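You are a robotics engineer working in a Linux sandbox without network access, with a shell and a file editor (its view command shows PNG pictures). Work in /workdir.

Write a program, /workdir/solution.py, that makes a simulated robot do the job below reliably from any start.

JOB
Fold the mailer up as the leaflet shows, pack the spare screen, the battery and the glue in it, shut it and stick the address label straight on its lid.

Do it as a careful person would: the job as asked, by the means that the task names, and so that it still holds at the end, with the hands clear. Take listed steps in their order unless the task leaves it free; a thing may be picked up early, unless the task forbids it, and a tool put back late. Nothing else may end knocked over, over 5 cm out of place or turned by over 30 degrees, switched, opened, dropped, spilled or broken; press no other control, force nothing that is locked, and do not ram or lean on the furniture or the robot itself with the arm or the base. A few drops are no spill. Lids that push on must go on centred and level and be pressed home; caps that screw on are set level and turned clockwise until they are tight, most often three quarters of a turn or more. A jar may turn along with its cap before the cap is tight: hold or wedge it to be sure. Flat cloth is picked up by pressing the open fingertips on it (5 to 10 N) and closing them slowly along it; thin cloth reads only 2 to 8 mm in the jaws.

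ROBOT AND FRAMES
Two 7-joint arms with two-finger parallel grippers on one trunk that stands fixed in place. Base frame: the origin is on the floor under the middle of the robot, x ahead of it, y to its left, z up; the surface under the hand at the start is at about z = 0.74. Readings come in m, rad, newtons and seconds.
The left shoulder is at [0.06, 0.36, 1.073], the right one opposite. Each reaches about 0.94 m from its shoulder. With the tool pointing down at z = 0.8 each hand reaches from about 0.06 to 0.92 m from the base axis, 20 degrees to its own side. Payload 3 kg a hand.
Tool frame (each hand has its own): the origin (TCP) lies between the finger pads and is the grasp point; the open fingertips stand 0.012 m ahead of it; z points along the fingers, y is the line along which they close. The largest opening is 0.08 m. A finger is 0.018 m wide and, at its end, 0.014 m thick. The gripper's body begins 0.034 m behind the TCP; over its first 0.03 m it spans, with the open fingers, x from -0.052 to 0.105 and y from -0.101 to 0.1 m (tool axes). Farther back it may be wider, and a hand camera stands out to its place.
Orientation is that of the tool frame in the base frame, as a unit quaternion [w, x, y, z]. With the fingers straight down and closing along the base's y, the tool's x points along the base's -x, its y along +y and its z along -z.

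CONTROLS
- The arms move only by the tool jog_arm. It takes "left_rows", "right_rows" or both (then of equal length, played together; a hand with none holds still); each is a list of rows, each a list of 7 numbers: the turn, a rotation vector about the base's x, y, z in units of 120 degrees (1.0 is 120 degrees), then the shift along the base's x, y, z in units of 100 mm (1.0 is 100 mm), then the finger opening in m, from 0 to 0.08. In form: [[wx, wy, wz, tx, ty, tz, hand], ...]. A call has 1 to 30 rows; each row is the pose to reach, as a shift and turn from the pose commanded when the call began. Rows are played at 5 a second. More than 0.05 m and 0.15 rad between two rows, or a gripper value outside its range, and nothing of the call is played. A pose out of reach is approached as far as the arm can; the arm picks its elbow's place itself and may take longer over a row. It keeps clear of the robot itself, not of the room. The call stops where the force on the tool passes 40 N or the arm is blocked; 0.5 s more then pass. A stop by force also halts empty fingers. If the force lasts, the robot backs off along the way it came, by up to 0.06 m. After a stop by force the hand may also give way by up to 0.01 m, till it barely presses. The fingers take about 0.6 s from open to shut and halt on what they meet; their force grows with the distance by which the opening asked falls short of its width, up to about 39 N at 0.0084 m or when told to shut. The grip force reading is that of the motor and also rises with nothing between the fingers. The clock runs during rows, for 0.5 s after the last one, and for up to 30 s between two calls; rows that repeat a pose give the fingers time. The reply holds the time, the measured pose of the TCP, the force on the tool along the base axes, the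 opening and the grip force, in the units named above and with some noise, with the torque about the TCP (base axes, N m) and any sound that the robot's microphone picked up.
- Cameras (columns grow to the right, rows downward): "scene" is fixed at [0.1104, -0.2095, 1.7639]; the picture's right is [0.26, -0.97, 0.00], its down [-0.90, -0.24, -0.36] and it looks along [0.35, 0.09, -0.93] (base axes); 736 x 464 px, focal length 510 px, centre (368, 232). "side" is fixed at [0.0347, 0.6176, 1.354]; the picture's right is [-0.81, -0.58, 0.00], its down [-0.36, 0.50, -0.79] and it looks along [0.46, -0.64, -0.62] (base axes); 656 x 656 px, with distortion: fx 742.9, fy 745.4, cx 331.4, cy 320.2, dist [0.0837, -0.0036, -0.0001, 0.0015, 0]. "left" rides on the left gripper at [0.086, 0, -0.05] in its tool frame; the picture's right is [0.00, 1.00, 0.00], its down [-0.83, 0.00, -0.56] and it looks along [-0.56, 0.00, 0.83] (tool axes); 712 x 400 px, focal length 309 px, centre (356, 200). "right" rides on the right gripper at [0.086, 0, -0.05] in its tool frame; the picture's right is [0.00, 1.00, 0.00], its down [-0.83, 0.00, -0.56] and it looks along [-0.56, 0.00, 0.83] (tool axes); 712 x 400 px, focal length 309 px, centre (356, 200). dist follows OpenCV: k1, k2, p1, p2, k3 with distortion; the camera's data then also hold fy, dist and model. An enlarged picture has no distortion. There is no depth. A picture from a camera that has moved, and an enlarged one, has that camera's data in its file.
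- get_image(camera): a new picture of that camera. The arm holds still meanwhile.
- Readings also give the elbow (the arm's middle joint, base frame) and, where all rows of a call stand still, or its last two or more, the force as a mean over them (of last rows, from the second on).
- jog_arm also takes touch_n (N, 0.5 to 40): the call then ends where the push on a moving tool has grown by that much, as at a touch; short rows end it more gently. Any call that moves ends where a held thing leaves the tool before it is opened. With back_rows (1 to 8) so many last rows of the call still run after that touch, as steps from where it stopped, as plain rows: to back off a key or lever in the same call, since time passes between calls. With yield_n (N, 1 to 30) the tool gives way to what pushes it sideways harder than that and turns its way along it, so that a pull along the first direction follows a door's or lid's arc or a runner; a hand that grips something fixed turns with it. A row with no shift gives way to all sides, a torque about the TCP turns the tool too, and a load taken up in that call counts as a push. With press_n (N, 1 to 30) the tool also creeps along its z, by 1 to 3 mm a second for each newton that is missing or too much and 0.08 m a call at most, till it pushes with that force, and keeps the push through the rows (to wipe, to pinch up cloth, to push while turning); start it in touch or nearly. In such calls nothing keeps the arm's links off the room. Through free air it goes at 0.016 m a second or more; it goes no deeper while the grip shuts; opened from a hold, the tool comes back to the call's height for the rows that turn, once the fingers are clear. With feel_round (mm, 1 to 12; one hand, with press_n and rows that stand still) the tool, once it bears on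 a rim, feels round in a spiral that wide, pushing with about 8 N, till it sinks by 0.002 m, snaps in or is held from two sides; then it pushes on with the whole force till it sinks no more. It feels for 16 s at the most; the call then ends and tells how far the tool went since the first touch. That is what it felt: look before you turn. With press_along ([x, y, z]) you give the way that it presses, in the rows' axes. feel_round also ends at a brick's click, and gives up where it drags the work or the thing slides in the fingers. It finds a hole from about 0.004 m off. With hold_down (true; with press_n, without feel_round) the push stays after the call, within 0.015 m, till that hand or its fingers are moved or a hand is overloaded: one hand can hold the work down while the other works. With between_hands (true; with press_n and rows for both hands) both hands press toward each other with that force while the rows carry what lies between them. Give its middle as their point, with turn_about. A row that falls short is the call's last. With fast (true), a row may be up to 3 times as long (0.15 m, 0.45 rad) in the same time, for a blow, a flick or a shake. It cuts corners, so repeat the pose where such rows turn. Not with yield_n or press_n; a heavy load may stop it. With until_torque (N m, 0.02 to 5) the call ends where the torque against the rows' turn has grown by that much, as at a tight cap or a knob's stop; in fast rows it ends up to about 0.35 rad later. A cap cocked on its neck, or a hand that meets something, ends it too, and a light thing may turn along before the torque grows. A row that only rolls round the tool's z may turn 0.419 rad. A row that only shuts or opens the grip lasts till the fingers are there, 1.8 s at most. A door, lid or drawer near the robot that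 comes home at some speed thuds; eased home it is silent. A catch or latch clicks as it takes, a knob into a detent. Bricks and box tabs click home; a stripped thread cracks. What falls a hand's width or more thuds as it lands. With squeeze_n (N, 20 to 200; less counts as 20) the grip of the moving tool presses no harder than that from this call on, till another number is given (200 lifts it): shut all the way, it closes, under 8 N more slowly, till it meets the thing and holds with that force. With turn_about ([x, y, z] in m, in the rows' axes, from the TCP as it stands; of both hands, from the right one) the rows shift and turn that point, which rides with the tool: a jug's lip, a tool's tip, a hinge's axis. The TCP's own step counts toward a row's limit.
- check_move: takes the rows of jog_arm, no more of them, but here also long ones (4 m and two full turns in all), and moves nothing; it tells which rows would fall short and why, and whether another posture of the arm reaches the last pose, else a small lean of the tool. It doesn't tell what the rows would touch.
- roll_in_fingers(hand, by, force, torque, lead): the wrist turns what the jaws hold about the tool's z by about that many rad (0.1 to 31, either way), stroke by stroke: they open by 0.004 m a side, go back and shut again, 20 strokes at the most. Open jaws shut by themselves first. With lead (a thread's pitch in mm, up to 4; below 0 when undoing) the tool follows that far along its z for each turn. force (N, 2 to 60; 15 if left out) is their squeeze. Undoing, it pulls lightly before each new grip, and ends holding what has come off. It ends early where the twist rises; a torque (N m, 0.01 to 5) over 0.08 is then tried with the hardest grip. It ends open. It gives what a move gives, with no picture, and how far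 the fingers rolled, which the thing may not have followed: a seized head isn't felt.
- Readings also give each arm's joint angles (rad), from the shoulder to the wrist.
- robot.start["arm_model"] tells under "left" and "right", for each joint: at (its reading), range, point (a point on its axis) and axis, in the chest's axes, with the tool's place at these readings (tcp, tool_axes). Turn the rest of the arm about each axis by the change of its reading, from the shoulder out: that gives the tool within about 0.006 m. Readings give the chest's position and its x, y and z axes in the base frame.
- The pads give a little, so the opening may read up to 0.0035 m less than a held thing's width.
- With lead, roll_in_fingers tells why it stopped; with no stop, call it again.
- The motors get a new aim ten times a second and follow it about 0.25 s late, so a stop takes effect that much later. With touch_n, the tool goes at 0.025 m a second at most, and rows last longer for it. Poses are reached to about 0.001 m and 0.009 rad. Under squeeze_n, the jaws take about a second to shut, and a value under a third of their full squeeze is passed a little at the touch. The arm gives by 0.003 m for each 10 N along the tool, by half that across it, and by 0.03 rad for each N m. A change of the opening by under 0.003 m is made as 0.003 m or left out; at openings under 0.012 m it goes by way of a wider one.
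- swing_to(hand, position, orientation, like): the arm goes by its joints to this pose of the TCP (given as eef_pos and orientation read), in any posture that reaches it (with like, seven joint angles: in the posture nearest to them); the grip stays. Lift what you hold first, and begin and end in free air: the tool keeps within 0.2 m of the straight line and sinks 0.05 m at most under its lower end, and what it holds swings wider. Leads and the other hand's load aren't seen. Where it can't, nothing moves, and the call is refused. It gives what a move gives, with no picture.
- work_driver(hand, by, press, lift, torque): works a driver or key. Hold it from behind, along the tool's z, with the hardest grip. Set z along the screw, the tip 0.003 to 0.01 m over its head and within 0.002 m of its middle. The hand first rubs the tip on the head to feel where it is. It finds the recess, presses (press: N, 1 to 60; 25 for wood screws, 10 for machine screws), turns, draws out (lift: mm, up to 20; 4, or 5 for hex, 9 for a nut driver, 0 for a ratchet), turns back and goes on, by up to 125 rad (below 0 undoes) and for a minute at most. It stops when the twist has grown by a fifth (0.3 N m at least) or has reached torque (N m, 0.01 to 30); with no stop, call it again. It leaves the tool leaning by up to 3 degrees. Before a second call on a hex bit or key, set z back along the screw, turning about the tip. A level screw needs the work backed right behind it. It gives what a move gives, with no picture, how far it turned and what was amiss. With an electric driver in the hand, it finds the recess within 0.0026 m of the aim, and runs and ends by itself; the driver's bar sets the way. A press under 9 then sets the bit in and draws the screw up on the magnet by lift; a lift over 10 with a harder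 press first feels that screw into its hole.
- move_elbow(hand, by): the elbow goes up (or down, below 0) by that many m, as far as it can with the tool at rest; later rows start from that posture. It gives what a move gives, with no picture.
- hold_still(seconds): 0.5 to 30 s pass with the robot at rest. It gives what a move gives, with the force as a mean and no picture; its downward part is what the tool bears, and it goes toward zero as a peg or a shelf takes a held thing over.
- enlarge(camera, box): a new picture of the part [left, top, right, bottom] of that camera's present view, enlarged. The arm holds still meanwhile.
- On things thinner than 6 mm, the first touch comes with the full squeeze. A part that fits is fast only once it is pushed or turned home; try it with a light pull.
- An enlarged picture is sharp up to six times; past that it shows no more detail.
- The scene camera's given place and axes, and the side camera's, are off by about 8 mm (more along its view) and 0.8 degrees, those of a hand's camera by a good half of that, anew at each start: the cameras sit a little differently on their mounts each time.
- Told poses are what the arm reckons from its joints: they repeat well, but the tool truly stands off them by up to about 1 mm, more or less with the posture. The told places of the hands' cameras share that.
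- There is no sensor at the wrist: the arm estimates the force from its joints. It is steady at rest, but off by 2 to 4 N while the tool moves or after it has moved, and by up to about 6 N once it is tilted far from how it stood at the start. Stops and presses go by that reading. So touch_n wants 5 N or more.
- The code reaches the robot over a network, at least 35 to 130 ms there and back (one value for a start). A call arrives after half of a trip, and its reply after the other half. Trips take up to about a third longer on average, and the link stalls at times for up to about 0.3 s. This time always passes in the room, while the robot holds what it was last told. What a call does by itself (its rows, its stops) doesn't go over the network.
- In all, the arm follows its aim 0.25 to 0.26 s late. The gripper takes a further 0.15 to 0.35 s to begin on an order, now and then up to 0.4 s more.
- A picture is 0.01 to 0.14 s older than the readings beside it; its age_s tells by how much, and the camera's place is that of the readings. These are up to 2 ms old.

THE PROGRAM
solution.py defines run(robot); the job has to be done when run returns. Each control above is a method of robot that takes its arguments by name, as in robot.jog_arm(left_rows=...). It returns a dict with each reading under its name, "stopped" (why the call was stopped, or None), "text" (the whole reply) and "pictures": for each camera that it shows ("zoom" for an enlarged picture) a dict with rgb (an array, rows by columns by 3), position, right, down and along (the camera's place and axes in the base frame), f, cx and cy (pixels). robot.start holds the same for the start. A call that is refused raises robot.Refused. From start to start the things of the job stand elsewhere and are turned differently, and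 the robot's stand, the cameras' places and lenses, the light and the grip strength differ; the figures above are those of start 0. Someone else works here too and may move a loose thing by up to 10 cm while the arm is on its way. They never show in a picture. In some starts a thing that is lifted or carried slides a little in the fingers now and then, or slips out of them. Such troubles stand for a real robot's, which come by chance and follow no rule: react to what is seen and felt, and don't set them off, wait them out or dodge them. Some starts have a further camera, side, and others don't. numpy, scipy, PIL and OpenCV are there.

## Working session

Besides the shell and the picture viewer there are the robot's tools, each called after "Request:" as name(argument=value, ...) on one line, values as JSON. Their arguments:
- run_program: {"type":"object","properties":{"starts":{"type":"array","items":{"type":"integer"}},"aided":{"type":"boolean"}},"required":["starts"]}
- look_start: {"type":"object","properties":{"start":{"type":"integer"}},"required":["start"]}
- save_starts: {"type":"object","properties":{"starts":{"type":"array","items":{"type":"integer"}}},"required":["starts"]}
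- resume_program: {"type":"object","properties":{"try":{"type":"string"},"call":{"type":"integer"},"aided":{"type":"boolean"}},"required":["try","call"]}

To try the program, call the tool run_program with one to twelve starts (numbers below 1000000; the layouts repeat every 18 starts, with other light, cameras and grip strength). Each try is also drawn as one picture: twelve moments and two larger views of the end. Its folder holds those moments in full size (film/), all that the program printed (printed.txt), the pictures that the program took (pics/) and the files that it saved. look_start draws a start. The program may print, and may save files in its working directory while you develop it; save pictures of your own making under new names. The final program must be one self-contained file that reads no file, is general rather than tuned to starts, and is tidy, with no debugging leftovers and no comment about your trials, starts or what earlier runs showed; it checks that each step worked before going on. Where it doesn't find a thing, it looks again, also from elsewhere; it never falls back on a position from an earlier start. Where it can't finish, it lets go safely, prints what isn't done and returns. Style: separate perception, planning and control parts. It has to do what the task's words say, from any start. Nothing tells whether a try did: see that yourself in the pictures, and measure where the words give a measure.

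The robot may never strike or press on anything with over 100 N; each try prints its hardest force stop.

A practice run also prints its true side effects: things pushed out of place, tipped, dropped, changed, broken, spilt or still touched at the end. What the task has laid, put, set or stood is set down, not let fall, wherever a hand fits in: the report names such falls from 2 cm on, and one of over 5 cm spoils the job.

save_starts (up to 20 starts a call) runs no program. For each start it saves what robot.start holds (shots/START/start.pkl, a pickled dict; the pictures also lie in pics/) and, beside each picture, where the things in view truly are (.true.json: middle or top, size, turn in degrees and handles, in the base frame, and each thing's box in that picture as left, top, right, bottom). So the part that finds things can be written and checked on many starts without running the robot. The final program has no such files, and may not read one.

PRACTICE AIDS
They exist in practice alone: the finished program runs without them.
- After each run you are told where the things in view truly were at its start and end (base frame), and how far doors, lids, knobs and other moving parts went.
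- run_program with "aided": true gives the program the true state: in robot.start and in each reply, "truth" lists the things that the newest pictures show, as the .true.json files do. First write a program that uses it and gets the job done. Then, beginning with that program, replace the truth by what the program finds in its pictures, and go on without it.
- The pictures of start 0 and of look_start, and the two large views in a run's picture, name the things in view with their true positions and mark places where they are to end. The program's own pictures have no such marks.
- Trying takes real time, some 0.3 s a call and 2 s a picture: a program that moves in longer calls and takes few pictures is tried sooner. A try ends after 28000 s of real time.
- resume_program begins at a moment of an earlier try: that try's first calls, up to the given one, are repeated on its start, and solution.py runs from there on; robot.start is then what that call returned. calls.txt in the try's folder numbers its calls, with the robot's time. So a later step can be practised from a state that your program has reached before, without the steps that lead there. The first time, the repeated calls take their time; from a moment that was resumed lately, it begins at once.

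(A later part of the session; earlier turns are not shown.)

Request:
run_program(starts=[82,83,84,85,86,87,88,89,90,91], aided=true)

```text
start 82: the program ran to its end; ended at 1388 s after 688 calls; force stops 0; side effects: none; picture: runs/213_start82/film.png
truly, at the start (base frame, m): mailer middle [0.455, 0.001, 0.741], turned -151.0 degrees; spare screen middle [0.39, 0.249, 0.748], turned -26.0 degrees; mailer inside top [0.457, -0.002, 0.743], turned -151.0 degrees; battery middle [0.448, 0.439, 0.748], turned 153.0 degrees; glue middle [0.692, 0.268, 0.749], turned -177.0 degrees; address label middle [0.389, -0.336, 0.815], turned -65.0 degrees; mailer left front ear middle [0.51, 0.123, 0.741], turned to -0.0 degrees (shut 90.0, open 0.0); mailer front wall middle [0.416, 0.073, 0.741], turned to 0.0 degrees (shut 90.0, open 0.0); mailer left wall top middle [0.593, 0.077, 0.741], turned to -0.0 degrees (shut 90.0, open 0.0); mailer left inner wall middle [0.624, 0.093, 0.741], turned to -0.0 degrees (shut 90.0, open 0.0); mailer left outer wall middle [0.562, 0.059, 0.741], turned to -0.0 degrees (shut 90.0, open 0.0); mailer lid middle [0.533, -0.14, 0.741], turned to -0.0 degrees (shut 90.0, open 0.0); mailer back wall middle [0.495, -0.07, 0.741], turned to -0.0 degrees (shut 90.0, open 0.0); mailer left lid wing middle [0.621, -0.092, 0.741], turned to 0.0 degrees (shut 90.0, open 0.0); mailer tuck flap middle [0.569, -0.207, 0.741], turned to -0.0 degrees (shut 90.0, open 0.0); mailer left back ear middle [0.587, -0.018, 0.741], turned to 0.0 degrees (shut 90.0, open 0.0)
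truly, at the end (base frame, m): mailer middle [0.482, 0.142, 0.741], turned -88.0 degrees; spare screen middle [0.482, 0.146, 0.751], turned -89.0 degrees; mailer inside top [0.486, 0.142, 0.743], turned -88.0 degrees; battery middle [0.485, 0.144, 0.767], turned 91.0 degrees; glue middle [0.484, 0.143, 0.784], turned 92.0 degrees; address label middle [0.481, 0.144, 0.806], turned -89.0 degrees; mailer left wall top middle [0.479, 0.227, 0.807], turned to 89.9 degrees (shut 90.0, open 0.0); mailer left lid wing middle [0.481, 0.219, 0.781], turned to 90.0 degrees (shut 90.0, open 0.0); mailer lid middle [0.482, 0.142, 0.804], turned to 91.5 degrees (shut 90.0, open 0.0); label feeder middle [0.426, -0.319, 0.777], turned -65.0 degrees; mailer left outer wall middle [0.479, 0.231, 0.774], turned to 89.6 degrees (shut 90.0, open 0.0); mailer left inner wall middle [0.479, 0.223, 0.775], turned to 89.5 degrees (shut 90.0, open 0.0); mailer left front ear middle [0.451, 0.226, 0.773], turned to 89.4 degrees (shut 90.0, open 0.0); mailer left back ear middle [0.506, 0.228, 0.772], turned to 89.4 degrees (shut 90.0, open 0.0); mailer front wall middle [0.433, 0.14, 0.774], turned to 89.2 degrees (shut 90.0, open 0.0); mailer tuck flap middle [0.436, 0.141, 0.773], turned to 88.1 degrees (shut 90.0, open 0.0)
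truly, parts that move: mailer left front ear turns from 90 (shut) to 0 (open) degrees: -0 at the start, -54.3 to 150.2 on the way, 89.4 at the end; mailer front wall turns from 90 (shut) to 0 (open) degrees: 0 at the start, 0 to 151.5 on the way, 89.2 at the end; mailer left wall top turns from 90 (shut) to 0 (open) degrees: -0 at the start, -0.6 to 93.3 on the way, 89.9 at the end; mailer left inner wall turns from 90 (shut) to 0 (open) degrees: -0 at the start, -0 to 139.9 on the way, 89.5 at the end; mailer left outer wall turns from 90 (shut) to 0 (open) degrees: -0 at the start, -0.1 to 90.5 on the way, 89.6 at the end; mailer lid turns from 90 (shut) to 0 (open) degrees: -0 at the start, -103.2 to 91.5 on the way, 91.5 at the end; mailer back wall turns from 90 (shut) to 0 (open) degrees: -0 at the start, -0 to 151 on the way, 91.2 at the end; mailer left lid wing turns from 90 (shut) to 0 (open) degrees: 0 at the start, 0 to 154.2 on the way, 90 at the end
The mailer is folded, packed, shut and labelled.

start 83: the program ran to its end; ended at 1383 s after 653 calls; force stops 0; side effects: none; picture: runs/213_start83/film.png
truly, at the start (base frame, m): mailer middle [0.534, 0.073, 0.741], turned -117.0 degrees; spare screen middle [0.478, 0.383, 0.748], turned -152.0 degrees; mailer inside top [0.537, 0.072, 0.743], turned -117.0 degrees; battery middle [0.749, 0.369, 0.748], turned -127.0 degrees; glue middle [0.65, 0.398, 0.749], turned -78.0 degrees; address label middle [0.608, -0.403, 0.815], turned -68.0 degrees; mailer right outer wall middle [0.48, -0.035, 0.741], turned to -0.0 degrees (shut 90.0, open 0.0); mailer right wall top middle [0.464, -0.067, 0.741], turned to -0.0 degrees (shut 90.0, open 0.0); mailer right inner wall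 middle [0.448, -0.098, 0.741], turned to -0.0 degrees (shut 90.0, open 0.0); mailer right back ear middle [0.558, -0.058, 0.741], turned to 0.0 degrees (shut 90.0, open 0.0); mailer right front ear middle [0.415, 0.014, 0.741], turned to -0.0 degrees (shut 90.0, open 0.0); mailer back wall middle [0.607, 0.037, 0.741], turned to -0.0 degrees (shut 90.0, open 0.0); mailer front wall middle [0.461, 0.11, 0.741], turned to 0.0 degrees (shut 90.0, open 0.0); mailer right lid wing middle [0.633, -0.089, 0.741], turned to 0.0 degrees (shut 90.0, open 0.0); mailer lid middle [0.678, 0.001, 0.741], turned to -0.0 degrees (shut 90.0, open 0.0); mailer left front ear middle [0.51, 0.204, 0.741], turned to -0.0 degrees (shut 90.0, open 0.0)
truly, at the end (base frame, m): mailer middle [0.496, 0.025, 0.741], turned -90.0 degrees; spare screen middle [0.496, 0.026, 0.751], turned -90.0 degrees; mailer inside top [0.5, 0.025, 0.743], turned -90.0 degrees; battery middle [0.496, 0.023, 0.767], turned -91.0 degrees; glue middle [0.498, 0.022, 0.784], turned -90.0 degrees; address label middle [0.494, 0.024, 0.806], turned -91.0 degrees; mailer left wall top middle [0.496, 0.11, 0.807], turned to 90.4 degrees (shut 90.0, open 0.0); mailer left lid wing middle [0.498, 0.102, 0.781], turned to 89.6 degrees (shut 90.0, open 0.0); mailer left outer wall middle [0.496, 0.113, 0.774], turned to 89.6 degrees (shut 90.0, open 0.0); mailer left front ear middle [0.468, 0.11, 0.773], turned to 89.4 degrees (shut 90.0, open 0.0); mailer right wall top middle [0.495, -0.061, 0.807], turned to 89.9 degrees (shut 90.0, open 0.0); mailer left inner wall middle [0.496, 0.106, 0.775], turned to 89.0 degrees (shut 90.0, open 0.0); mailer left back ear middle [0.523, 0.11, 0.772], turned to 89.4 degrees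 (shut 90.0, open 0.0); mailer lid middle [0.496, 0.025, 0.804], turned to 91.5 degrees (shut 90.0, open 0.0); mailer right outer wall middle [0.495, -0.064, 0.774], turned to 89.6 degrees (shut 90.0, open 0.0); mailer right front ear middle [0.467, -0.06, 0.773], turned to 89.4 degrees (shut 90.0, open 0.0)
truly, parts that move: mailer right outer wall turns from 90 (shut) to 0 (open) degrees: -0 at the start, -0.1 to 90.4 on the way, 89.6 at the end; mailer right wall top turns from 90 (shut) to 0 (open) degrees: -0 at the start, -1 to 92 on the way, 89.9 at the end; mailer right inner wall turns from 90 (shut) to 0 (open) degrees: -0 at the start, -0 to 139.4 on the way, 89.4 at the end; mailer right back ear turns from 90 (shut) to 0 (open) degrees: 0 at the start, -36.2 to 147.7 on the way, 89.4 at the end; mailer right front ear turns from 90 (shut) to 0 (open) degrees: -0 at the start, -45.5 to 155 on the way, 89.4 at the end; mailer back wall turns from 90 (shut) to 0 (open) degrees: -0 at the start, -0.1 to 150.2 on the way, 91.2 at the end; mailer front wall turns from 90 (shut) to 0 (open) degrees: 0 at the start, 0 to 149.7 on the way, 89.2 at the end; mailer right lid wing turns from 90 (shut) to 0 (open) degrees: 0 at the start, 0 to 151.3 on the way, 89.1 at the end
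The mailer is folded, packed, shut and labelled.

start 84: the program ran to its end; ended at 1330 s after 656 calls; force stops 0; side effects: none; picture: runs/213_start84/film.png
truly, at the start (base frame, m): mailer middle [0.465, -0.097, 0.741], turned -114.0 degrees; spare screen middle [0.432, 0.198, 0.748], turned 148.0 degrees; mailer inside top [0.469, -0.098, 0.743], turned -114.0 degrees; battery middle [0.435, 0.335, 0.748], turned 138.0 degrees; glue middle [0.598, 0.205, 0.749], turned 23.0 degrees; address label middle [0.615, -0.414, 0.815], turned -86.0 degrees; mailer right back ear middle [0.495, -0.226, 0.741], turned to 0.0 degrees (shut 90.0, open 0.0); mailer right outer wall middle [0.416, -0.207, 0.741], turned to -0.0 degrees (shut 90.0, open 0.0); mailer right wall top middle [0.402, -0.24, 0.741], turned to -0.0 degrees (shut 90.0, open 0.0); mailer back wall middle [0.54, -0.13, 0.741], turned to -0.0 degrees (shut 90.0, open 0.0); mailer right lid wing middle [0.571, -0.254, 0.741], turned to 0.0 degrees (shut 90.0, open 0.0); mailer right inner wall middle [0.387, -0.272, 0.741], turned to -0.0 degrees (shut 90.0, open 0.0); mailer right front ear middle [0.349, -0.161, 0.741], turned to -0.0 degrees (shut 90.0, open 0.0); mailer lid middle [0.613, -0.162, 0.741], turned to -0.0 degrees (shut 90.0, open 0.0); mailer front wall middle [0.391, -0.064, 0.741], turned to 0.0 degrees (shut 90.0, open 0.0); mailer left back ear middle [0.582, -0.032, 0.741], turned to 0.0 degrees (shut 90.0, open 0.0)
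truly, at the end (base frame, m): mailer middle [0.483, 0.032, 0.741], turned -89.0 degrees; spare screen middle [0.484, 0.036, 0.751], turned 90.0 degrees; mailer inside top [0.487, 0.033, 0.743], turned -89.0 degrees; battery middle [0.484, 0.034, 0.767], turned 92.0 degrees; glue middle [0.485, 0.033, 0.784], turned 91.0 degrees; address label middle [0.482, 0.032, 0.806], turned -89.0 degrees; mailer left wall top middle [0.481, 0.118, 0.807], turned to 89.7 degrees (shut 90.0, open 0.0); mailer left outer wall middle [0.481, 0.121, 0.774], turned to 89.6 degrees (shut 90.0, open 0.0); mailer left lid wing middle [0.483, 0.108, 0.781], turned to 93.0 degrees (shut 90.0, open 0.0); mailer left front ear middle [0.453, 0.117, 0.773], turned to 89.4 degrees (shut 90.0, open 0.0); mailer left inner wall middle [0.481, 0.114, 0.775], turned to 89.7 degrees (shut 90.0, open 0.0); mailer left back ear middle [0.508, 0.118, 0.772], turned to 89.4 degrees (shut 90.0, open 0.0); mailer right wall top middle [0.484, -0.053, 0.806], turned to 90.8 degrees (shut 90.0, open 0.0); mailer lid middle [0.483, 0.032, 0.804], turned to 91.5 degrees (shut 90.0, open 0.0); mailer right outer wall middle [0.484, -0.056, 0.774], turned to 89.6 degrees (shut 90.0, open 0.0); mailer right front ear middle [0.456, -0.053, 0.773], turned to 89.4 degrees (shut 90.0, open 0.0)
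truly, parts that move: mailer right back ear turns from 90 (shut) to 0 (open) degrees: 0 at the start, -30.1 to 149.9 on the way, 89.4 at the end; mailer right outer wall turns from 90 (shut) to 0 (open) degrees: -0 at the start, -0.1 to 90.5 on the way, 89.6 at the end; mailer right wall top turns from 90 (shut) to 0 (open) degrees: -0 at the start, -0.9 to 93.3 on the way, 90.8 at the end; mailer back wall turns from 90 (shut) to 0 (open) degrees: -0 at the start, -0 to 148.8 on the way, 91.2 at the end; mailer right lid wing turns from 90 (shut) to 0 (open) degrees: 0 at the start, 0 to 151.6 on the way, 89.2 at the end; mailer right inner wall turns from 90 (shut) to 0 (open) degrees: -0 at the start, -0 to 140.4 on the way, 88.5 at the end; mailer right front ear turns from 90 (shut) to 0 (open) degrees: -0 at the start, -50.9 to 154.8 on the way, 89.4 at the end; mailer lid turns from 90 (shut) to 0 (open) degrees: -0 at the start, -102.5 to 91.5 on the way, 91.5 at the end
The mailer is folded, packed, shut and labelled.

start 85: the program ran to its end; ended at 1342 s after 629 calls; force stops 0; side effects: none; picture: runs/213_start85/film.png
truly, at the start (base frame, m): mailer middle [0.496, 0.03, 0.741], turned 63.0 degrees; spare screen middle [0.421, 0.281, 0.748], turned -41.0 degrees; mailer inside top [0.493, 0.032, 0.743], turned 63.0 degrees; battery middle [0.619, 0.418, 0.748], turned -107.0 degrees; glue middle [0.695, 0.252, 0.749], turned -63.0 degrees; address label middle [0.508, -0.359, 0.815], turned -72.0 degrees; mailer left front ear middle [0.518, -0.101, 0.741], turned to -0.0 degrees (shut 90.0, open 0.0); mailer right lid wing middle [0.399, 0.194, 0.741], turned to 0.0 degrees (shut 90.0, open 0.0); mailer left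 outer wall middle [0.441, -0.077, 0.741], turned to -0.0 degrees (shut 90.0, open 0.0); mailer left wall top middle [0.424, -0.109, 0.741], turned to -0.0 degrees (shut 90.0, open 0.0); mailer left inner wall middle [0.408, -0.14, 0.741], turned to -0.0 degrees (shut 90.0, open 0.0); mailer right back ear middle [0.474, 0.162, 0.741], turned to 0.0 degrees (shut 90.0, open 0.0); mailer front wall middle [0.568, -0.007, 0.741], turned to 0.0 degrees (shut 90.0, open 0.0); mailer left back ear middle [0.376, -0.027, 0.741], turned to 0.0 degrees (shut 90.0, open 0.0); mailer right inner wall middle [0.584, 0.201, 0.741], turned to -0.0 degrees (shut 90.0, open 0.0); mailer right wall top middle [0.568, 0.17, 0.741], turned to -0.0 degrees (shut 90.0, open 0.0)
truly, at the end (base frame, m): mailer middle [0.49, 0.083, 0.741], turned -91.0 degrees; spare screen middle [0.492, 0.087, 0.751], turned -90.0 degrees; mailer inside top [0.494, 0.083, 0.743], turned -91.0 degrees; battery middle [0.492, 0.084, 0.767], turned -90.0 degrees; glue middle [0.493, 0.081, 0.784], turned -91.0 degrees; address label middle [0.491, 0.084, 0.806], turned -91.0 degrees; mailer left wall top middle [0.491, 0.168, 0.807], turned to 89.1 degrees (shut 90.0, open 0.0); mailer left lid wing middle [0.493, 0.16, 0.781], turned to 89.6 degrees (shut 90.0, open 0.0); mailer left outer wall middle [0.491, 0.171, 0.774], turned to 89.6 degrees (shut 90.0, open 0.0); mailer left front ear middle [0.463, 0.168, 0.773], turned to 89.4 degrees (shut 90.0, open 0.0); mailer left inner wall middle [0.491, 0.164, 0.775], turned to 90.2 degrees (shut 90.0, open 0.0); label feeder middle [0.547, -0.347, 0.777], turned -72.0 degrees; mailer left back ear middle [0.518, 0.167, 0.772], turned to 89.4 degrees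 (shut 90.0, open 0.0); mailer lid middle [0.49, 0.083, 0.804], turned to 91.5 degrees (shut 90.0, open 0.0); mailer front wall middle [0.441, 0.083, 0.774], turned to 89.2 degrees (shut 90.0, open 0.0); mailer tuck flap middle [0.444, 0.083, 0.773], turned to 88.1 degrees (shut 90.0, open 0.0)
truly, parts that move: mailer left front ear turns from 90 (shut) to 0 (open) degrees: -0 at the start, -56.4 to 151.9 on the way, 89.4 at the end; mailer right lid wing turns from 90 (shut) to 0 (open) degrees: 0 at the start, 0 to 153.6 on the way, 90.4 at the end; mailer left outer wall turns from 90 (shut) to 0 (open) degrees: -0 at the start, -0.1 to 90.5 on the way, 89.6 at the end; mailer left wall top turns from 90 (shut) to 0 (open) degrees: -0 at the start, -1.2 to 92.8 on the way, 89.1 at the end; mailer left inner wall turns from 90 (shut) to 0 (open) degrees: -0 at the start, -0 to 140.7 on the way, 90.2 at the end; mailer right back ear turns from 90 (shut) to 0 (open) degrees: 0 at the start, -41 to 143.9 on the way, 89.4 at the end; mailer front wall turns from 90 (shut) to 0 (open) degrees: 0 at the start, 0 to 149.6 on the way, 89.2 at the end; mailer left back ear turns from 90 (shut) to 0 (open) degrees: 0 at the start, -41 to 152 on the way, 89.4 at the end
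The mailer is folded, packed, shut and labelled.

start 86: the program ran to its end; ended at 1284 s after 613 calls; force stops 0; side effects: none; picture: runs/213_start86/film.png
truly, at the start (base frame, m): mailer middle [0.449, 0.106, 0.741], turned -86.0 degrees; spare screen middle [0.583, 0.398, 0.748], turned -55.0 degrees; mailer inside top [0.453, 0.106, 0.743], turned -86.0 degrees; battery middle [0.48, 0.523, 0.748], turned -6.0 degrees; glue middle [0.7, 0.265, 0.749], turned -145.0 degrees; address label middle [0.588, -0.326, 0.815], turned -82.0 degrees; mailer right inner wall middle [0.463, -0.086, 0.741], turned to -0.0 degrees (shut 90.0, open 0.0); mailer right wall top middle [0.46, -0.051, 0.741], turned to -0.0 degrees (shut 90.0, open 0.0); mailer right outer wall middle [0.457, -0.015, 0.741], turned to -0.0 degrees (shut 90.0, open 0.0); mailer right back ear middle [0.536, 0.006, 0.741], turned to 0.0 degrees (shut 90.0, open 0.0); mailer left inner wall middle [0.435, 0.297, 0.741], turned to -0.0 degrees (shut 90.0, open 0.0); mailer left wall top middle [0.437, 0.262, 0.741], turned to -0.0 degrees (shut 90.0, open 0.0); mailer right lid wing middle [0.616, 0.017, 0.741], turned to 0.0 degrees (shut 90.0, open 0.0); mailer left outer wall middle [0.44, 0.226, 0.741], turned to -0.0 degrees (shut 90.0, open 0.0); mailer right front ear middle [0.377, -0.006, 0.741], turned to -0.0 degrees (shut 90.0, open 0.0); mailer left front ear middle [0.361, 0.206, 0.741], turned to -0.0 degrees (shut 90.0, open 0.0)
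truly, at the end (base frame, m): mailer middle [0.474, 0.051, 0.741], turned -89.0 degrees; spare screen middle [0.476, 0.054, 0.751], turned -90.0 degrees; mailer inside top [0.478, 0.051, 0.743], turned -89.0 degrees; battery middle [0.477, 0.051, 0.767], turned -88.0 degrees; glue middle [0.478, 0.05, 0.784], turned -88.0 degrees; address label middle [0.475, 0.05, 0.806], turned -90.0 degrees; mailer left wall top middle [0.472, 0.136, 0.807], turned to 89.9 degrees (shut 90.0, open 0.0); mailer left lid wing middle [0.474, 0.128, 0.781], turned to 89.1 degrees (shut 90.0, open 0.0); mailer left outer wall middle [0.472, 0.139, 0.774], turned to 89.6 degrees (shut 90.0, open 0.0); mailer left inner wall middle [0.472, 0.132, 0.775], turned to 89.5 degrees (shut 90.0, open 0.0); mailer left front ear middle [0.444, 0.135, 0.773], turned to 89.4 degrees (shut 90.0, open 0.0); mailer left back ear middle [0.499, 0.137, 0.772], turned to 89.4 degrees (shut 90.0, open 0.0); mailer lid middle [0.474, 0.051, 0.804], turned to 91.5 degrees (shut 90.0, open 0.0); label feeder middle [0.628, -0.32, 0.777], turned -82.0 degrees; mailer right wall top middle [0.476, -0.034, 0.807], turned to 90.0 degrees (shut 90.0, open 0.0); mailer front wall middle [0.425, 0.05, 0.774], turned to 89.2 degrees (shut 90.0, open 0.0)
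truly, parts that move: mailer right inner wall turns from 90 (shut) to 0 (open) degrees: -0 at the start, -0 to 140.6 on the way, 89.4 at the end; mailer right wall top turns from 90 (shut) to 0 (open) degrees: -0 at the start, -1 to 92.6 on the way, 90 at the end; mailer right outer wall turns from 90 (shut) to 0 (open) degrees: -0 at the start, -0.1 to 90.5 on the way, 89.6 at the end; mailer right back ear turns from 90 (shut) to 0 (open) degrees: 0 at the start, -40.3 to 151.3 on the way, 89.4 at the end; mailer left inner wall turns from 90 (shut) to 0 (open) degrees: -0 at the start, -0 to 140.9 on the way, 89.5 at the end; mailer left wall top turns from 90 (shut) to 0 (open) degrees: -0 at the start, -0.6 to 93 on the way, 89.9 at the end; mailer right lid wing turns from 90 (shut) to 0 (open) degrees: 0 at the start, 0 to 150.6 on the way, 89.1 at the end; mailer left outer wall turns from 90 (shut) to 0 (open) degrees: -0 at the start, -0.2 to 90.5 on the way, 89.6 at the end
The mailer is folded, packed, shut and labelled.

start 87: the program ran to its end; ended at 1403 s after 631 calls; force stops 2, the hardest at 40 N; side effects: none; picture: runs/213_start87/film.png
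truly, at the start (base frame, m): mailer middle [0.611, 0.008, 0.741], turned 71.0 degrees; spare screen middle [0.547, 0.543, 0.748], turned -43.0 degrees; mailer inside top [0.607, 0.01, 0.743], turned 71.0 degrees; battery middle [0.781, 0.216, 0.748], turned -11.0 degrees; glue middle [0.699, 0.396, 0.749], turned -160.0 degrees; address label middle [0.588, -0.315, 0.815], turned -112.0 degrees; mailer right lid wing middle [0.493, 0.157, 0.741], turned to 0.0 degrees (shut 90.0, open 0.0); mailer left wall top middle [0.559, -0.14, 0.741], turned to -0.0 degrees (shut 90.0, open 0.0); mailer left outer wall middle [0.571, -0.106, 0.741], turned to -0.0 degrees (shut 90.0, open 0.0); mailer left inner wall middle [0.547, -0.172, 0.741], turned to -0.0 degrees (shut 90.0, open 0.0); mailer left front ear middle [0.651, -0.118, 0.741], turned to -0.0 degrees (shut 90.0, open 0.0); mailer left back ear middle [0.5, -0.065, 0.741], turned to 0.0 degrees (shut 90.0, open 0.0); mailer right back ear middle [0.571, 0.135, 0.741], turned to 0.0 degrees (shut 90.0, open 0.0); mailer front wall middle [0.687, -0.019, 0.741], turned to 0.0 degrees (shut 90.0, open 0.0); label feeder middle [0.625, -0.33, 0.777], turned -112.0 degrees; mailer tuck flap middle [0.387, 0.087, 0.741], turned to -0.0 degrees (shut 90.0, open 0.0)
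truly, at the end (base frame, m): mailer middle [0.517, 0.049, 0.741], turned -92.0 degrees; spare screen middle [0.518, 0.053, 0.751], turned -91.0 degrees; mailer inside top [0.521, 0.049, 0.743], turned -92.0 degrees; battery middle [0.519, 0.048, 0.767], turned -91.0 degrees; glue middle [0.52, 0.047, 0.784], turned -92.0 degrees; address label middle [0.515, 0.05, 0.806], turned -93.0 degrees; mailer left wall top middle [0.52, 0.134, 0.807], turned to 87.4 degrees (shut 90.0, open 0.0); mailer left front ear middle [0.492, 0.135, 0.773], turned to 89.4 degrees (shut 90.0, open 0.0); mailer left lid wing middle [0.521, 0.126, 0.781], turned to 89.3 degrees (shut 90.0, open 0.0); mailer left outer wall middle [0.52, 0.137, 0.774], turned to 89.6 degrees (shut 90.0, open 0.0); mailer left inner wall middle [0.519, 0.13, 0.775], turned to 92.0 degrees (shut 90.0, open 0.0); mailer left back ear middle [0.546, 0.133, 0.772], turned to 89.4 degrees (shut 90.0, open 0.0); label feeder middle [0.625, -0.33, 0.777], turned -112.0 degrees; mailer lid middle [0.517, 0.049, 0.804], turned to 91.5 degrees (shut 90.0, open 0.0); mailer right wall top middle [0.514, -0.036, 0.807], turned to 90.3 degrees (shut 90.0, open 0.0); mailer front wall middle [0.467, 0.051, 0.774], turned to 89.3 degrees (shut 90.0, open 0.0)
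truly, parts that move: mailer right lid wing turns from 90 (shut) to 0 (open) degrees: 0 at the start, 0 to 151.6 on the way, 89.1 at the end; mailer left wall top turns from 90 (shut) to 0 (open) degrees: -0 at the start, -0.4 to 91 on the way, 87.4 at the end; mailer left outer wall turns from 90 (shut) to 0 (open) degrees: -0 at the start, -0.2 to 90.5 on the way, 89.6 at the end; mailer left inner wall turns from 90 (shut) to 0 (open) degrees: -0 at the start, -0 to 140.4 on the way, 92 at the end; mailer left front ear turns from 90 (shut) to 0 (open) degrees: -0 at the start, -55.9 to 153.3 on the way, 89.4 at the end; mailer left back ear turns from 90 (shut) to 0 (open) degrees: 0 at the start, -36.3 to 152.5 on the way, 89.4 at the end; mailer right back ear turns from 90 (shut) to 0 (open) degrees: 0 at the start, -36.3 to 136.5 on the way, 89.4 at the end; mailer front wall turns from 90 (shut) to 0 (open) degrees: 0 at the start, 0 to 148.3 on the way, 89.3 at the end
Drawing back, as a move was cut short: stopped in row 15 (right hand): the force on the tool passed its limit at 40 N
Drawing back, as a move was cut short: stopped in row 15 (right hand): the force on the tool passed its limit at 40 N
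The mailer is folded, packed, shut and labelled.

start 88: the program ran to its end; ended at 1645 s after 825 calls; force stops 0; side effects: none; picture: runs/213_start88/film.png
truly, at the start (base frame, m): mailer middle [0.447, -0.078, 0.741], turned -98.0 degrees; spare screen middle [0.583, 0.297, 0.748], turned 4.0 degrees; mailer inside top [0.451, -0.078, 0.743], turned -98.0 degrees; battery middle [0.446, 0.33, 0.748], turned 143.0 degrees; glue middle [0.721, 0.075, 0.749], turned 79.0 degrees; address label middle [0.511, -0.395, 0.815], turned -121.0 degrees; mailer right outer wall middle [0.43, -0.197, 0.741], turned to -0.0 degrees (shut 90.0, open 0.0); mailer right wall top middle [0.424, -0.233, 0.741], turned to -0.0 degrees (shut 90.0, open 0.0); mailer right back ear middle [0.511, -0.194, 0.741], turned to 0.0 degrees (shut 90.0, open 0.0); mailer right inner wall middle [0.419, -0.267, 0.741], turned to -0.0 degrees (shut 90.0, open 0.0); mailer right front ear middle [0.353, -0.171, 0.741], turned to -0.0 degrees (shut 90.0, open 0.0); mailer right lid wing middle [0.592, -0.201, 0.741], turned to 0.0 degrees (shut 90.0, open 0.0); mailer back wall middle [0.528, -0.089, 0.741], turned to -0.0 degrees (shut 90.0, open 0.0); label feeder middle [0.545, -0.416, 0.777], turned -121.0 degrees; mailer front wall middle [0.367, -0.066, 0.741], turned to -0.0 degrees (shut 90.0, open 0.0); mailer lid middle [0.607, -0.101, 0.741], turned to -0.0 degrees (shut 90.0, open 0.0)
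truly, at the end (base frame, m): mailer middle [0.492, 0.028, 0.741], turned -89.0 degrees; spare screen middle [0.494, 0.03, 0.751], turned -88.0 degrees; mailer inside top [0.496, 0.028, 0.743], turned -89.0 degrees; battery middle [0.495, 0.028, 0.767], turned 92.0 degrees; glue middle [0.495, 0.028, 0.784], turned 92.0 degrees; address label middle [0.49, 0.029, 0.806], turned -89.0 degrees; mailer left wall top middle [0.49, 0.113, 0.807], turned to 90.2 degrees (shut 90.0, open 0.0); mailer left lid wing middle [0.492, 0.105, 0.781], turned to 89.1 degrees (shut 90.0, open 0.0); mailer left outer wall middle [0.489, 0.116, 0.774], turned to 89.6 degrees (shut 90.0, open 0.0); mailer left front ear middle [0.462, 0.112, 0.773], turned to 89.4 degrees (shut 90.0, open 0.0); mailer left inner wall middle [0.49, 0.109, 0.775], turned to 89.1 degrees (shut 90.0, open 0.0); mailer right wall top middle [0.494, -0.057, 0.806], turned to 91.0 degrees (shut 90.0, open 0.0); label feeder middle [0.545, -0.416, 0.777], turned -121.0 degrees; mailer left back ear middle [0.516, 0.114, 0.772], turned to 89.4 degrees (shut 90.0, open 0.0); mailer lid middle [0.492, 0.028, 0.804], turned to 91.5 degrees (shut 90.0, open 0.0); mailer right outer wall middle [0.494, -0.061, 0.774], turned to 89.6 degrees (shut 90.0, open 0.0)
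truly, parts that move: mailer right outer wall turns from 90 (shut) to 0 (open) degrees: -0 at the start, -0.1 to 90.5 on the way, 89.6 at the end; mailer right wall top turns from 90 (shut) to 0 (open) degrees: -0 at the start, -0.9 to 93.1 on the way, 91 at the end; mailer right back ear turns from 90 (shut) to 0 (open) degrees: 0 at the start, -34.3 to 148.1 on the way, 89.4 at the end; mailer right inner wall turns from 90 (shut) to 0 (open) degrees: -0 at the start, -0 to 140.3 on the way, 88.4 at the end; mailer right front ear turns from 90 (shut) to 0 (open) degrees: -0 at the start, -45.8 to 153.8 on the way, 89.4 at the end; mailer right lid wing turns from 90 (shut) to 0 (open) degrees: 0 at the start, 0 to 151.3 on the way, 89.1 at the end; mailer back wall turns from 90 (shut) to 0 (open) degrees: -0 at the start, -0 to 149.7 on the way, 91.2 at the end; mailer front wall turns from 90 (shut) to 0 (open) degrees: -0 at the start, -0 to 149.6 on the way, 89.2 at the end
Drawing back, as the glue could not be picked up
Drawing back, as the glue could not be picked up
The mailer is folded, packed, shut and labelled.

start 89: the program ran to its end; ended at 1367 s after 661 calls; force stops 0; side effects: none; picture: runs/213_start89/film.png
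truly, at the start (base frame, m): mailer middle [0.612, -0.018, 0.741], turned 143.0 degrees; spare screen middle [0.541, 0.242, 0.748], turned -32.0 degrees; mailer inside top [0.61, -0.022, 0.743], turned 143.0 degrees; battery middle [0.493, 0.343, 0.748], turned -179.0 degrees; glue middle [0.694, 0.16, 0.749], turned 12.0 degrees; address label middle [0.722, -0.404, 0.815], turned -76.0 degrees; mailer tuck flap middle [0.469, -0.208, 0.741], turned to -0.0 degrees (shut 90.0, open 0.0); mailer lid middle [0.515, -0.147, 0.741], turned to -0.0 degrees (shut 90.0, open 0.0); mailer left lid wing middle [0.596, -0.207, 0.741], turned to 0.0 degrees (shut 90.0, open 0.0); mailer right lid wing middle [0.435, -0.086, 0.741], turned to 0.0 degrees (shut 90.0, open 0.0); mailer back wall middle [0.563, -0.083, 0.741], turned to -0.0 degrees (shut 90.0, open 0.0); mailer left back ear middle [0.649, -0.146, 0.741], turned to 0.0 degrees (shut 90.0, open 0.0); mailer right back ear middle [0.479, -0.018, 0.741], turned to 0.0 degrees (shut 90.0, open 0.0); mailer right front ear middle [0.576, 0.11, 0.741], turned to -0.0 degrees (shut 90.0, open 0.0); mailer left outer wall middle [0.709, -0.091, 0.741], turned to -0.0 degrees (shut 90.0, open 0.0); mailer right outer wall middle [0.516, 0.055, 0.741], turned to -0.0 degrees (shut 90.0, open 0.0)
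truly, at the end (base frame, m): mailer middle [0.494, 0.017, 0.741], turned -92.0 degrees; spare screen middle [0.495, 0.021, 0.751], turned -92.0 degrees; mailer inside top [0.498, 0.017, 0.743], turned -92.0 degrees; battery middle [0.494, 0.017, 0.767], turned 88.0 degrees; glue middle [0.495, 0.016, 0.784], turned -92.0 degrees; address label middle [0.494, 0.018, 0.806], turned -93.0 degrees; mailer left wall top middle [0.497, 0.102, 0.807], turned to 89.2 degrees (shut 90.0, open 0.0); mailer right wall top middle [0.491, -0.068, 0.806], turned to 90.5 degrees (shut 90.0, open 0.0); mailer left front ear middle [0.469, 0.103, 0.773], turned to 89.4 degrees (shut 90.0, open 0.0); mailer left outer wall middle [0.498, 0.106, 0.774], turned to 89.6 degrees (shut 90.0, open 0.0); mailer left lid wing middle [0.499, 0.094, 0.781], turned to 89.1 degrees (shut 90.0, open 0.0); mailer left inner wall middle [0.497, 0.099, 0.775], turned to 90.2 degrees (shut 90.0, open 0.0); mailer left back ear middle [0.524, 0.101, 0.772], turned to 89.4 degrees (shut 90.0, open 0.0); mailer right outer wall middle [0.49, -0.071, 0.774], turned to 89.6 degrees (shut 90.0, open 0.0); mailer right lid wing middle [0.493, -0.06, 0.781], turned to 89.2 degrees (shut 90.0, open 0.0); mailer right front ear middle [0.463, -0.067, 0.773], turned to 89.4 degrees (shut 90.0, open 0.0)
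truly, parts that move: mailer tuck flap turns from 90 (shut) to 0 (open) degrees: -0 at the start, -0.1 to 108 on the way, 88.1 at the end; mailer lid turns from 90 (shut) to 0 (open) degrees: -0 at the start, -104.2 to 91.5 on the way, 91.5 at the end; mailer left lid wing turns from 90 (shut) to 0 (open) degrees: 0 at the start, 0 to 148.2 on the way, 89.1 at the end; mailer right lid wing turns from 90 (shut) to 0 (open) degrees: 0 at the start, 0 to 151.7 on the way, 89.2 at the end; mailer back wall turns from 90 (shut) to 0 (open) degrees: -0 at the start, -0.1 to 149.8 on the way, 91.1 at the end; mailer left back ear turns from 90 (shut) to 0 (open) degrees: 0 at the start, -34.8 to 149.4 on the way, 89.4 at the end; mailer right back ear turns from 90 (shut) to 0 (open) degrees: 0 at the start, -34.8 to 138.4 on the way, 89.4 at the end; mailer right front ear turns from 90 (shut) to 0 (open) degrees: -0 at the start, -45.1 to 158 on the way, 89.4 at the end
The mailer is folded, packed, shut and labelled.

start 90: the program ran to its end; ended at 1313 s after 627 calls; force stops 0; side effects: none; picture: runs/213_start90/film.png
truly, at the start (base frame, m): mailer middle [0.383, -0.259, 0.741], turned -79.0 degrees; spare screen middle [0.617, 0.084, 0.748], turned 152.0 degrees; mailer inside top [0.387, -0.258, 0.743], turned -79.0 degrees; battery middle [0.369, 0.312, 0.748], turned -76.0 degrees; glue middle [0.512, 0.228, 0.749], turned -170.0 degrees; address label middle [0.559, -0.475, 0.815], turned -72.0 degrees; mailer right lid wing middle [0.56, -0.328, 0.741], turned to 0.0 degrees (shut 90.0, open 0.0); mailer right back ear middle [0.481, -0.348, 0.741], turned to 0.0 degrees (shut 90.0, open 0.0); label feeder middle [0.598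, -0.463, 0.777], turned -72.0 degrees; mailer lid middle [0.541, -0.229, 0.741], turned to -0.0 degrees (shut 90.0, open 0.0); mailer back wall middle [0.463, -0.244, 0.741], turned to -0.0 degrees (shut 90.0, open 0.0); mailer tuck flap middle [0.616, -0.214, 0.741], turned to -0.0 degrees (shut 90.0, open 0.0); mailer right outer wall middle [0.406, -0.378, 0.741], turned to -0.0 degrees (shut 90.0, open 0.0); mailer right wall top middle [0.412, -0.413, 0.741], turned to -0.0 degrees (shut 90.0, open 0.0); mailer right inner wall middle [0.419, -0.447, 0.741], turned to -0.0 degrees (shut 90.0, open 0.0); mailer left lid wing middle [0.522, -0.13, 0.741], turned to 0.0 degrees (shut 90.0, open 0.0)
truly, at the end (base frame, m): mailer middle [0.483, 0.022, 0.741], turned -90.0 degrees; spare screen middle [0.482, 0.024, 0.751], turned 90.0 degrees; mailer inside top [0.487, 0.022, 0.743], turned -90.0 degrees; battery middle [0.484, 0.021, 0.767], turned -90.0 degrees; glue middle [0.482, 0.021, 0.784], turned 90.0 degrees; address label middle [0.482, 0.025, 0.806], turned -92.0 degrees; mailer left wall top middle [0.483, 0.107, 0.807], turned to 90.3 degrees (shut 90.0, open 0.0); mailer right wall top middle [0.483, -0.063, 0.806], turned to 90.6 degrees (shut 90.0, open 0.0); mailer left outer wall middle [0.483, 0.111, 0.774], turned to 89.6 degrees (shut 90.0, open 0.0); mailer left lid wing middle [0.485, 0.099, 0.781], turned to 90.1 degrees (shut 90.0, open 0.0); mailer left front ear middle [0.455, 0.107, 0.773], turned to 89.4 degrees (shut 90.0, open 0.0); mailer left inner wall middle [0.483, 0.103, 0.775], turned to 89.0 degrees (shut 90.0, open 0.0); mailer left back ear middle [0.509, 0.107, 0.772], turned to 89.4 degrees (shut 90.0, open 0.0);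 mailer right outer wall middle [0.483, -0.067, 0.774], turned to 89.6 degrees (shut 90.0, open 0.0); mailer right lid wing middle [0.485, -0.055, 0.781], turned to 89.1 degrees (shut 90.0, open 0.0); mailer right front ear middle [0.455, -0.063, 0.773], turned to 89.4 degrees (shut 90.0, open 0.0)
truly, parts that move: mailer right lid wing turns from 90 (shut) to 0 (open) degrees: 0 at the start, 0 to 149.4 on the way, 89.1 at the end; mailer right back ear turns from 90 (shut) to 0 (open) degrees: 0 at the start, -40.1 to 148.9 on the way, 89.4 at the end; mailer lid turns from 90 (shut) to 0 (open) degrees: -0 at the start, -103.9 to 91.5 on the way, 91.5 at the end; mailer back wall turns from 90 (shut) to 0 (open) degrees: -0 at the start, -0.1 to 151.1 on the way, 91.2 at the end; mailer tuck flap turns from 90 (shut) to 0 (open) degrees: -0 at the start, -0 to 111.3 on the way, 88.1 at the end; mailer right outer wall turns from 90 (shut) to 0 (open) degrees: -0 at the start, -0.1 to 90.5 on the way, 89.6 at the end; mailer right wall top turns from 90 (shut) to 0 (open) degrees: -0 at the start, -0.9 to 92.9 on the way, 90.6 at the end; mailer right inner wall turns from 90 (shut) to 0 (open) degrees: -0 at the start, -0 to 140.4 on the way, 88.7 at the end
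The mailer is folded, packed, shut and labelled.

start 91: the program ran to its end; ended at 1366 s after 654 calls; force stops 0; side effects: none; picture: runs/213_start91/film.png
truly, at the start (base frame, m): mailer middle [0.484, -0.069, 0.741], turned -106.0 degrees; spare screen middle [0.687, 0.115, 0.748], turned 41.0 degrees; mailer inside top [0.488, -0.07, 0.743], turned -106.0 degrees; battery middle [0.476, 0.242, 0.748], turned 47.0 degrees; glue middle [0.771, 0.228, 0.749], turned 178.0 degrees; address label middle [0.508, -0.504, 0.815], turned -70.0 degrees; mailer right lid wing middle [0.61, -0.211, 0.741], turned to 0.0 degrees (shut 90.0, open 0.0); mailer right back ear middle [0.531, -0.194, 0.741], turned to 0.0 degrees (shut 90.0, open 0.0); mailer left inner wall middle [0.538, 0.115, 0.741], turned to -0.0 degrees (shut 90.0, open 0.0); mailer left wall top middle [0.528, 0.081, 0.741], turned to -0.0 degrees (shut 90.0, open 0.0); mailer left outer wall middle [0.518, 0.047, 0.741], turned to -0.0 degrees (shut 90.0, open 0.0); mailer right wall top middle [0.44, -0.219, 0.741], turned to -0.0 degrees (shut 90.0, open 0.0); mailer right outer wall middle [0.45, -0.185, 0.741], turned to -0.0 degrees (shut 90.0, open 0.0); mailer lid middle [0.639, -0.115, 0.741], turned to -0.0 degrees (shut 90.0, open 0.0); mailer left front ear middle [0.437, 0.056, 0.741], turned to -0.0 degrees (shut 90.0, open 0.0); mailer right inner wall middle [0.43, -0.253, 0.741], turned to -0.0 degrees (shut 90.0, open 0.0)
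truly, at the end (base frame, m): mailer middle [0.487, 0.026, 0.741], turned -92.0 degrees; spare screen middle [0.489, 0.028, 0.751], turned 89.0 degrees; mailer inside top [0.491, 0.026, 0.743], turned -92.0 degrees; battery middle [0.49, 0.024, 0.767], turned 89.0 degrees; glue middle [0.488, 0.022, 0.784], turned 88.0 degrees; address label middle [0.487, 0.028, 0.806], turned -92.0 degrees; mailer left wall top middle [0.489, 0.111, 0.807], turned to 89.8 degrees (shut 90.0, open 0.0); mailer left outer wall middle [0.489, 0.114, 0.774], turned to 89.6 degrees (shut 90.0, open 0.0); mailer left lid wing middle [0.491, 0.102, 0.781], turned to 91.7 degrees (shut 90.0, open 0.0); mailer right wall top middle [0.485, -0.059, 0.806], turned to 90.8 degrees (shut 90.0, open 0.0); mailer left front ear middle [0.461, 0.112, 0.773], turned to 89.4 degrees (shut 90.0, open 0.0); mailer left inner wall middle [0.489, 0.107, 0.775], turned to 89.6 degrees (shut 90.0, open 0.0); mailer left back ear middle [0.516, 0.11, 0.772], turned to 89.4 degrees (shut 90.0, open 0.0); mailer right outer wall middle [0.485, -0.063, 0.774], turned to 89.6 degrees (shut 90.0, open 0.0); mailer lid middle [0.487, 0.026, 0.804], turned to 91.5 degrees (shut 90.0, open 0.0); mailer right lid wing middle [0.487, -0.051, 0.781], turned to 89.9 degrees (shut 90.0, open 0.0)
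truly, parts that move: mailer right lid wing turns from 90 (shut) to 0 (open) degrees: 0 at the start, 0 to 152.2 on the way, 89.9 at the end; mailer right back ear turns from 90 (shut) to 0 (open) degrees: 0 at the start, -40.1 to 142.5 on the way, 89.4 at the end; mailer left inner wall turns from 90 (shut) to 0 (open) degrees: -0 at the start, -0 to 140.7 on the way, 89.6 at the end; mailer left wall top turns from 90 (shut) to 0 (open) degrees: -0 at the start, -0.5 to 92.9 on the way, 89.8 at the end; mailer left outer wall turns from 90 (shut) to 0 (open) degrees: -0 at the start, -0.3 to 90.5 on the way, 89.6 at the end; mailer right wall top turns from 90 (shut) to 0 (open) degrees: -0 at the start, -0.7 to 93 on the way, 90.8 at the end; mailer right outer wall turns from 90 (shut) to 0 (open) degrees: -0 at the start, -0.1 to 90.4 on the way, 89.6 at the end; mailer lid turns from 90 (shut) to 0 (open) degrees: -0 at the start, -104.4 to 91.5 on the way, 91.5 at the end
The mailer is folded, packed, shut and labelled.
```

```bash
cd /workdir; python3 exp/brief2.py | cut -c1-420
```

```text
== 213_start82 #41 glue moved 57 | 2 laid [-1. -0.] -0.3 | The mailer is folded, packed, shut and labelled.
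== 213_start83 #41 spare screen moved 97 | 3 laid [-0. -1.] -0.9 | The mailer is folded, packed, shut and labelled.
== 213_start84  | 2 laid [ 0. -0.] 0.1 | The mailer is folded, packed, shut and labelled.
== 213_start85 AGAIN crease_linings@320 | 2 laid [-2.  2.] -1.1 | The mailer is folded, packed, shut and labelled.
== 213_start86  | 2 laid [0. 2.] -1.2 | The mailer is folded, packed, shut and labelled.
== 213_start87 [STOP62 row 15 (right): passed its limit at 40 ]; withdraw#62; [STOP75 row 15 (right): passed its limit at 40 ]; withdraw#75 | 3 laid [-1. -1.] -0.8 | The mailer is folded, packed, shut and labelled.
== 213_start88 #70 glue moved 67; withdraw#119; withdraw#190 | 2 laid [-1. -1.] 0.1 | The mailer is folded, packed, shut and labelled.
== 213_start89 #483 spare screen moved 91 | 3 laid [-2.  1.] -2.2 | The mailer is folded, packed, shut and labelled.
== 213_start90  | 2 laid [-5.  0.] -2.9 | The mailer is folded, packed, shut and labelled.
== 213_start91  | 2 laid [-4.  0.] -0.8 | The mailer is folded, packed, shut and labelled.
```

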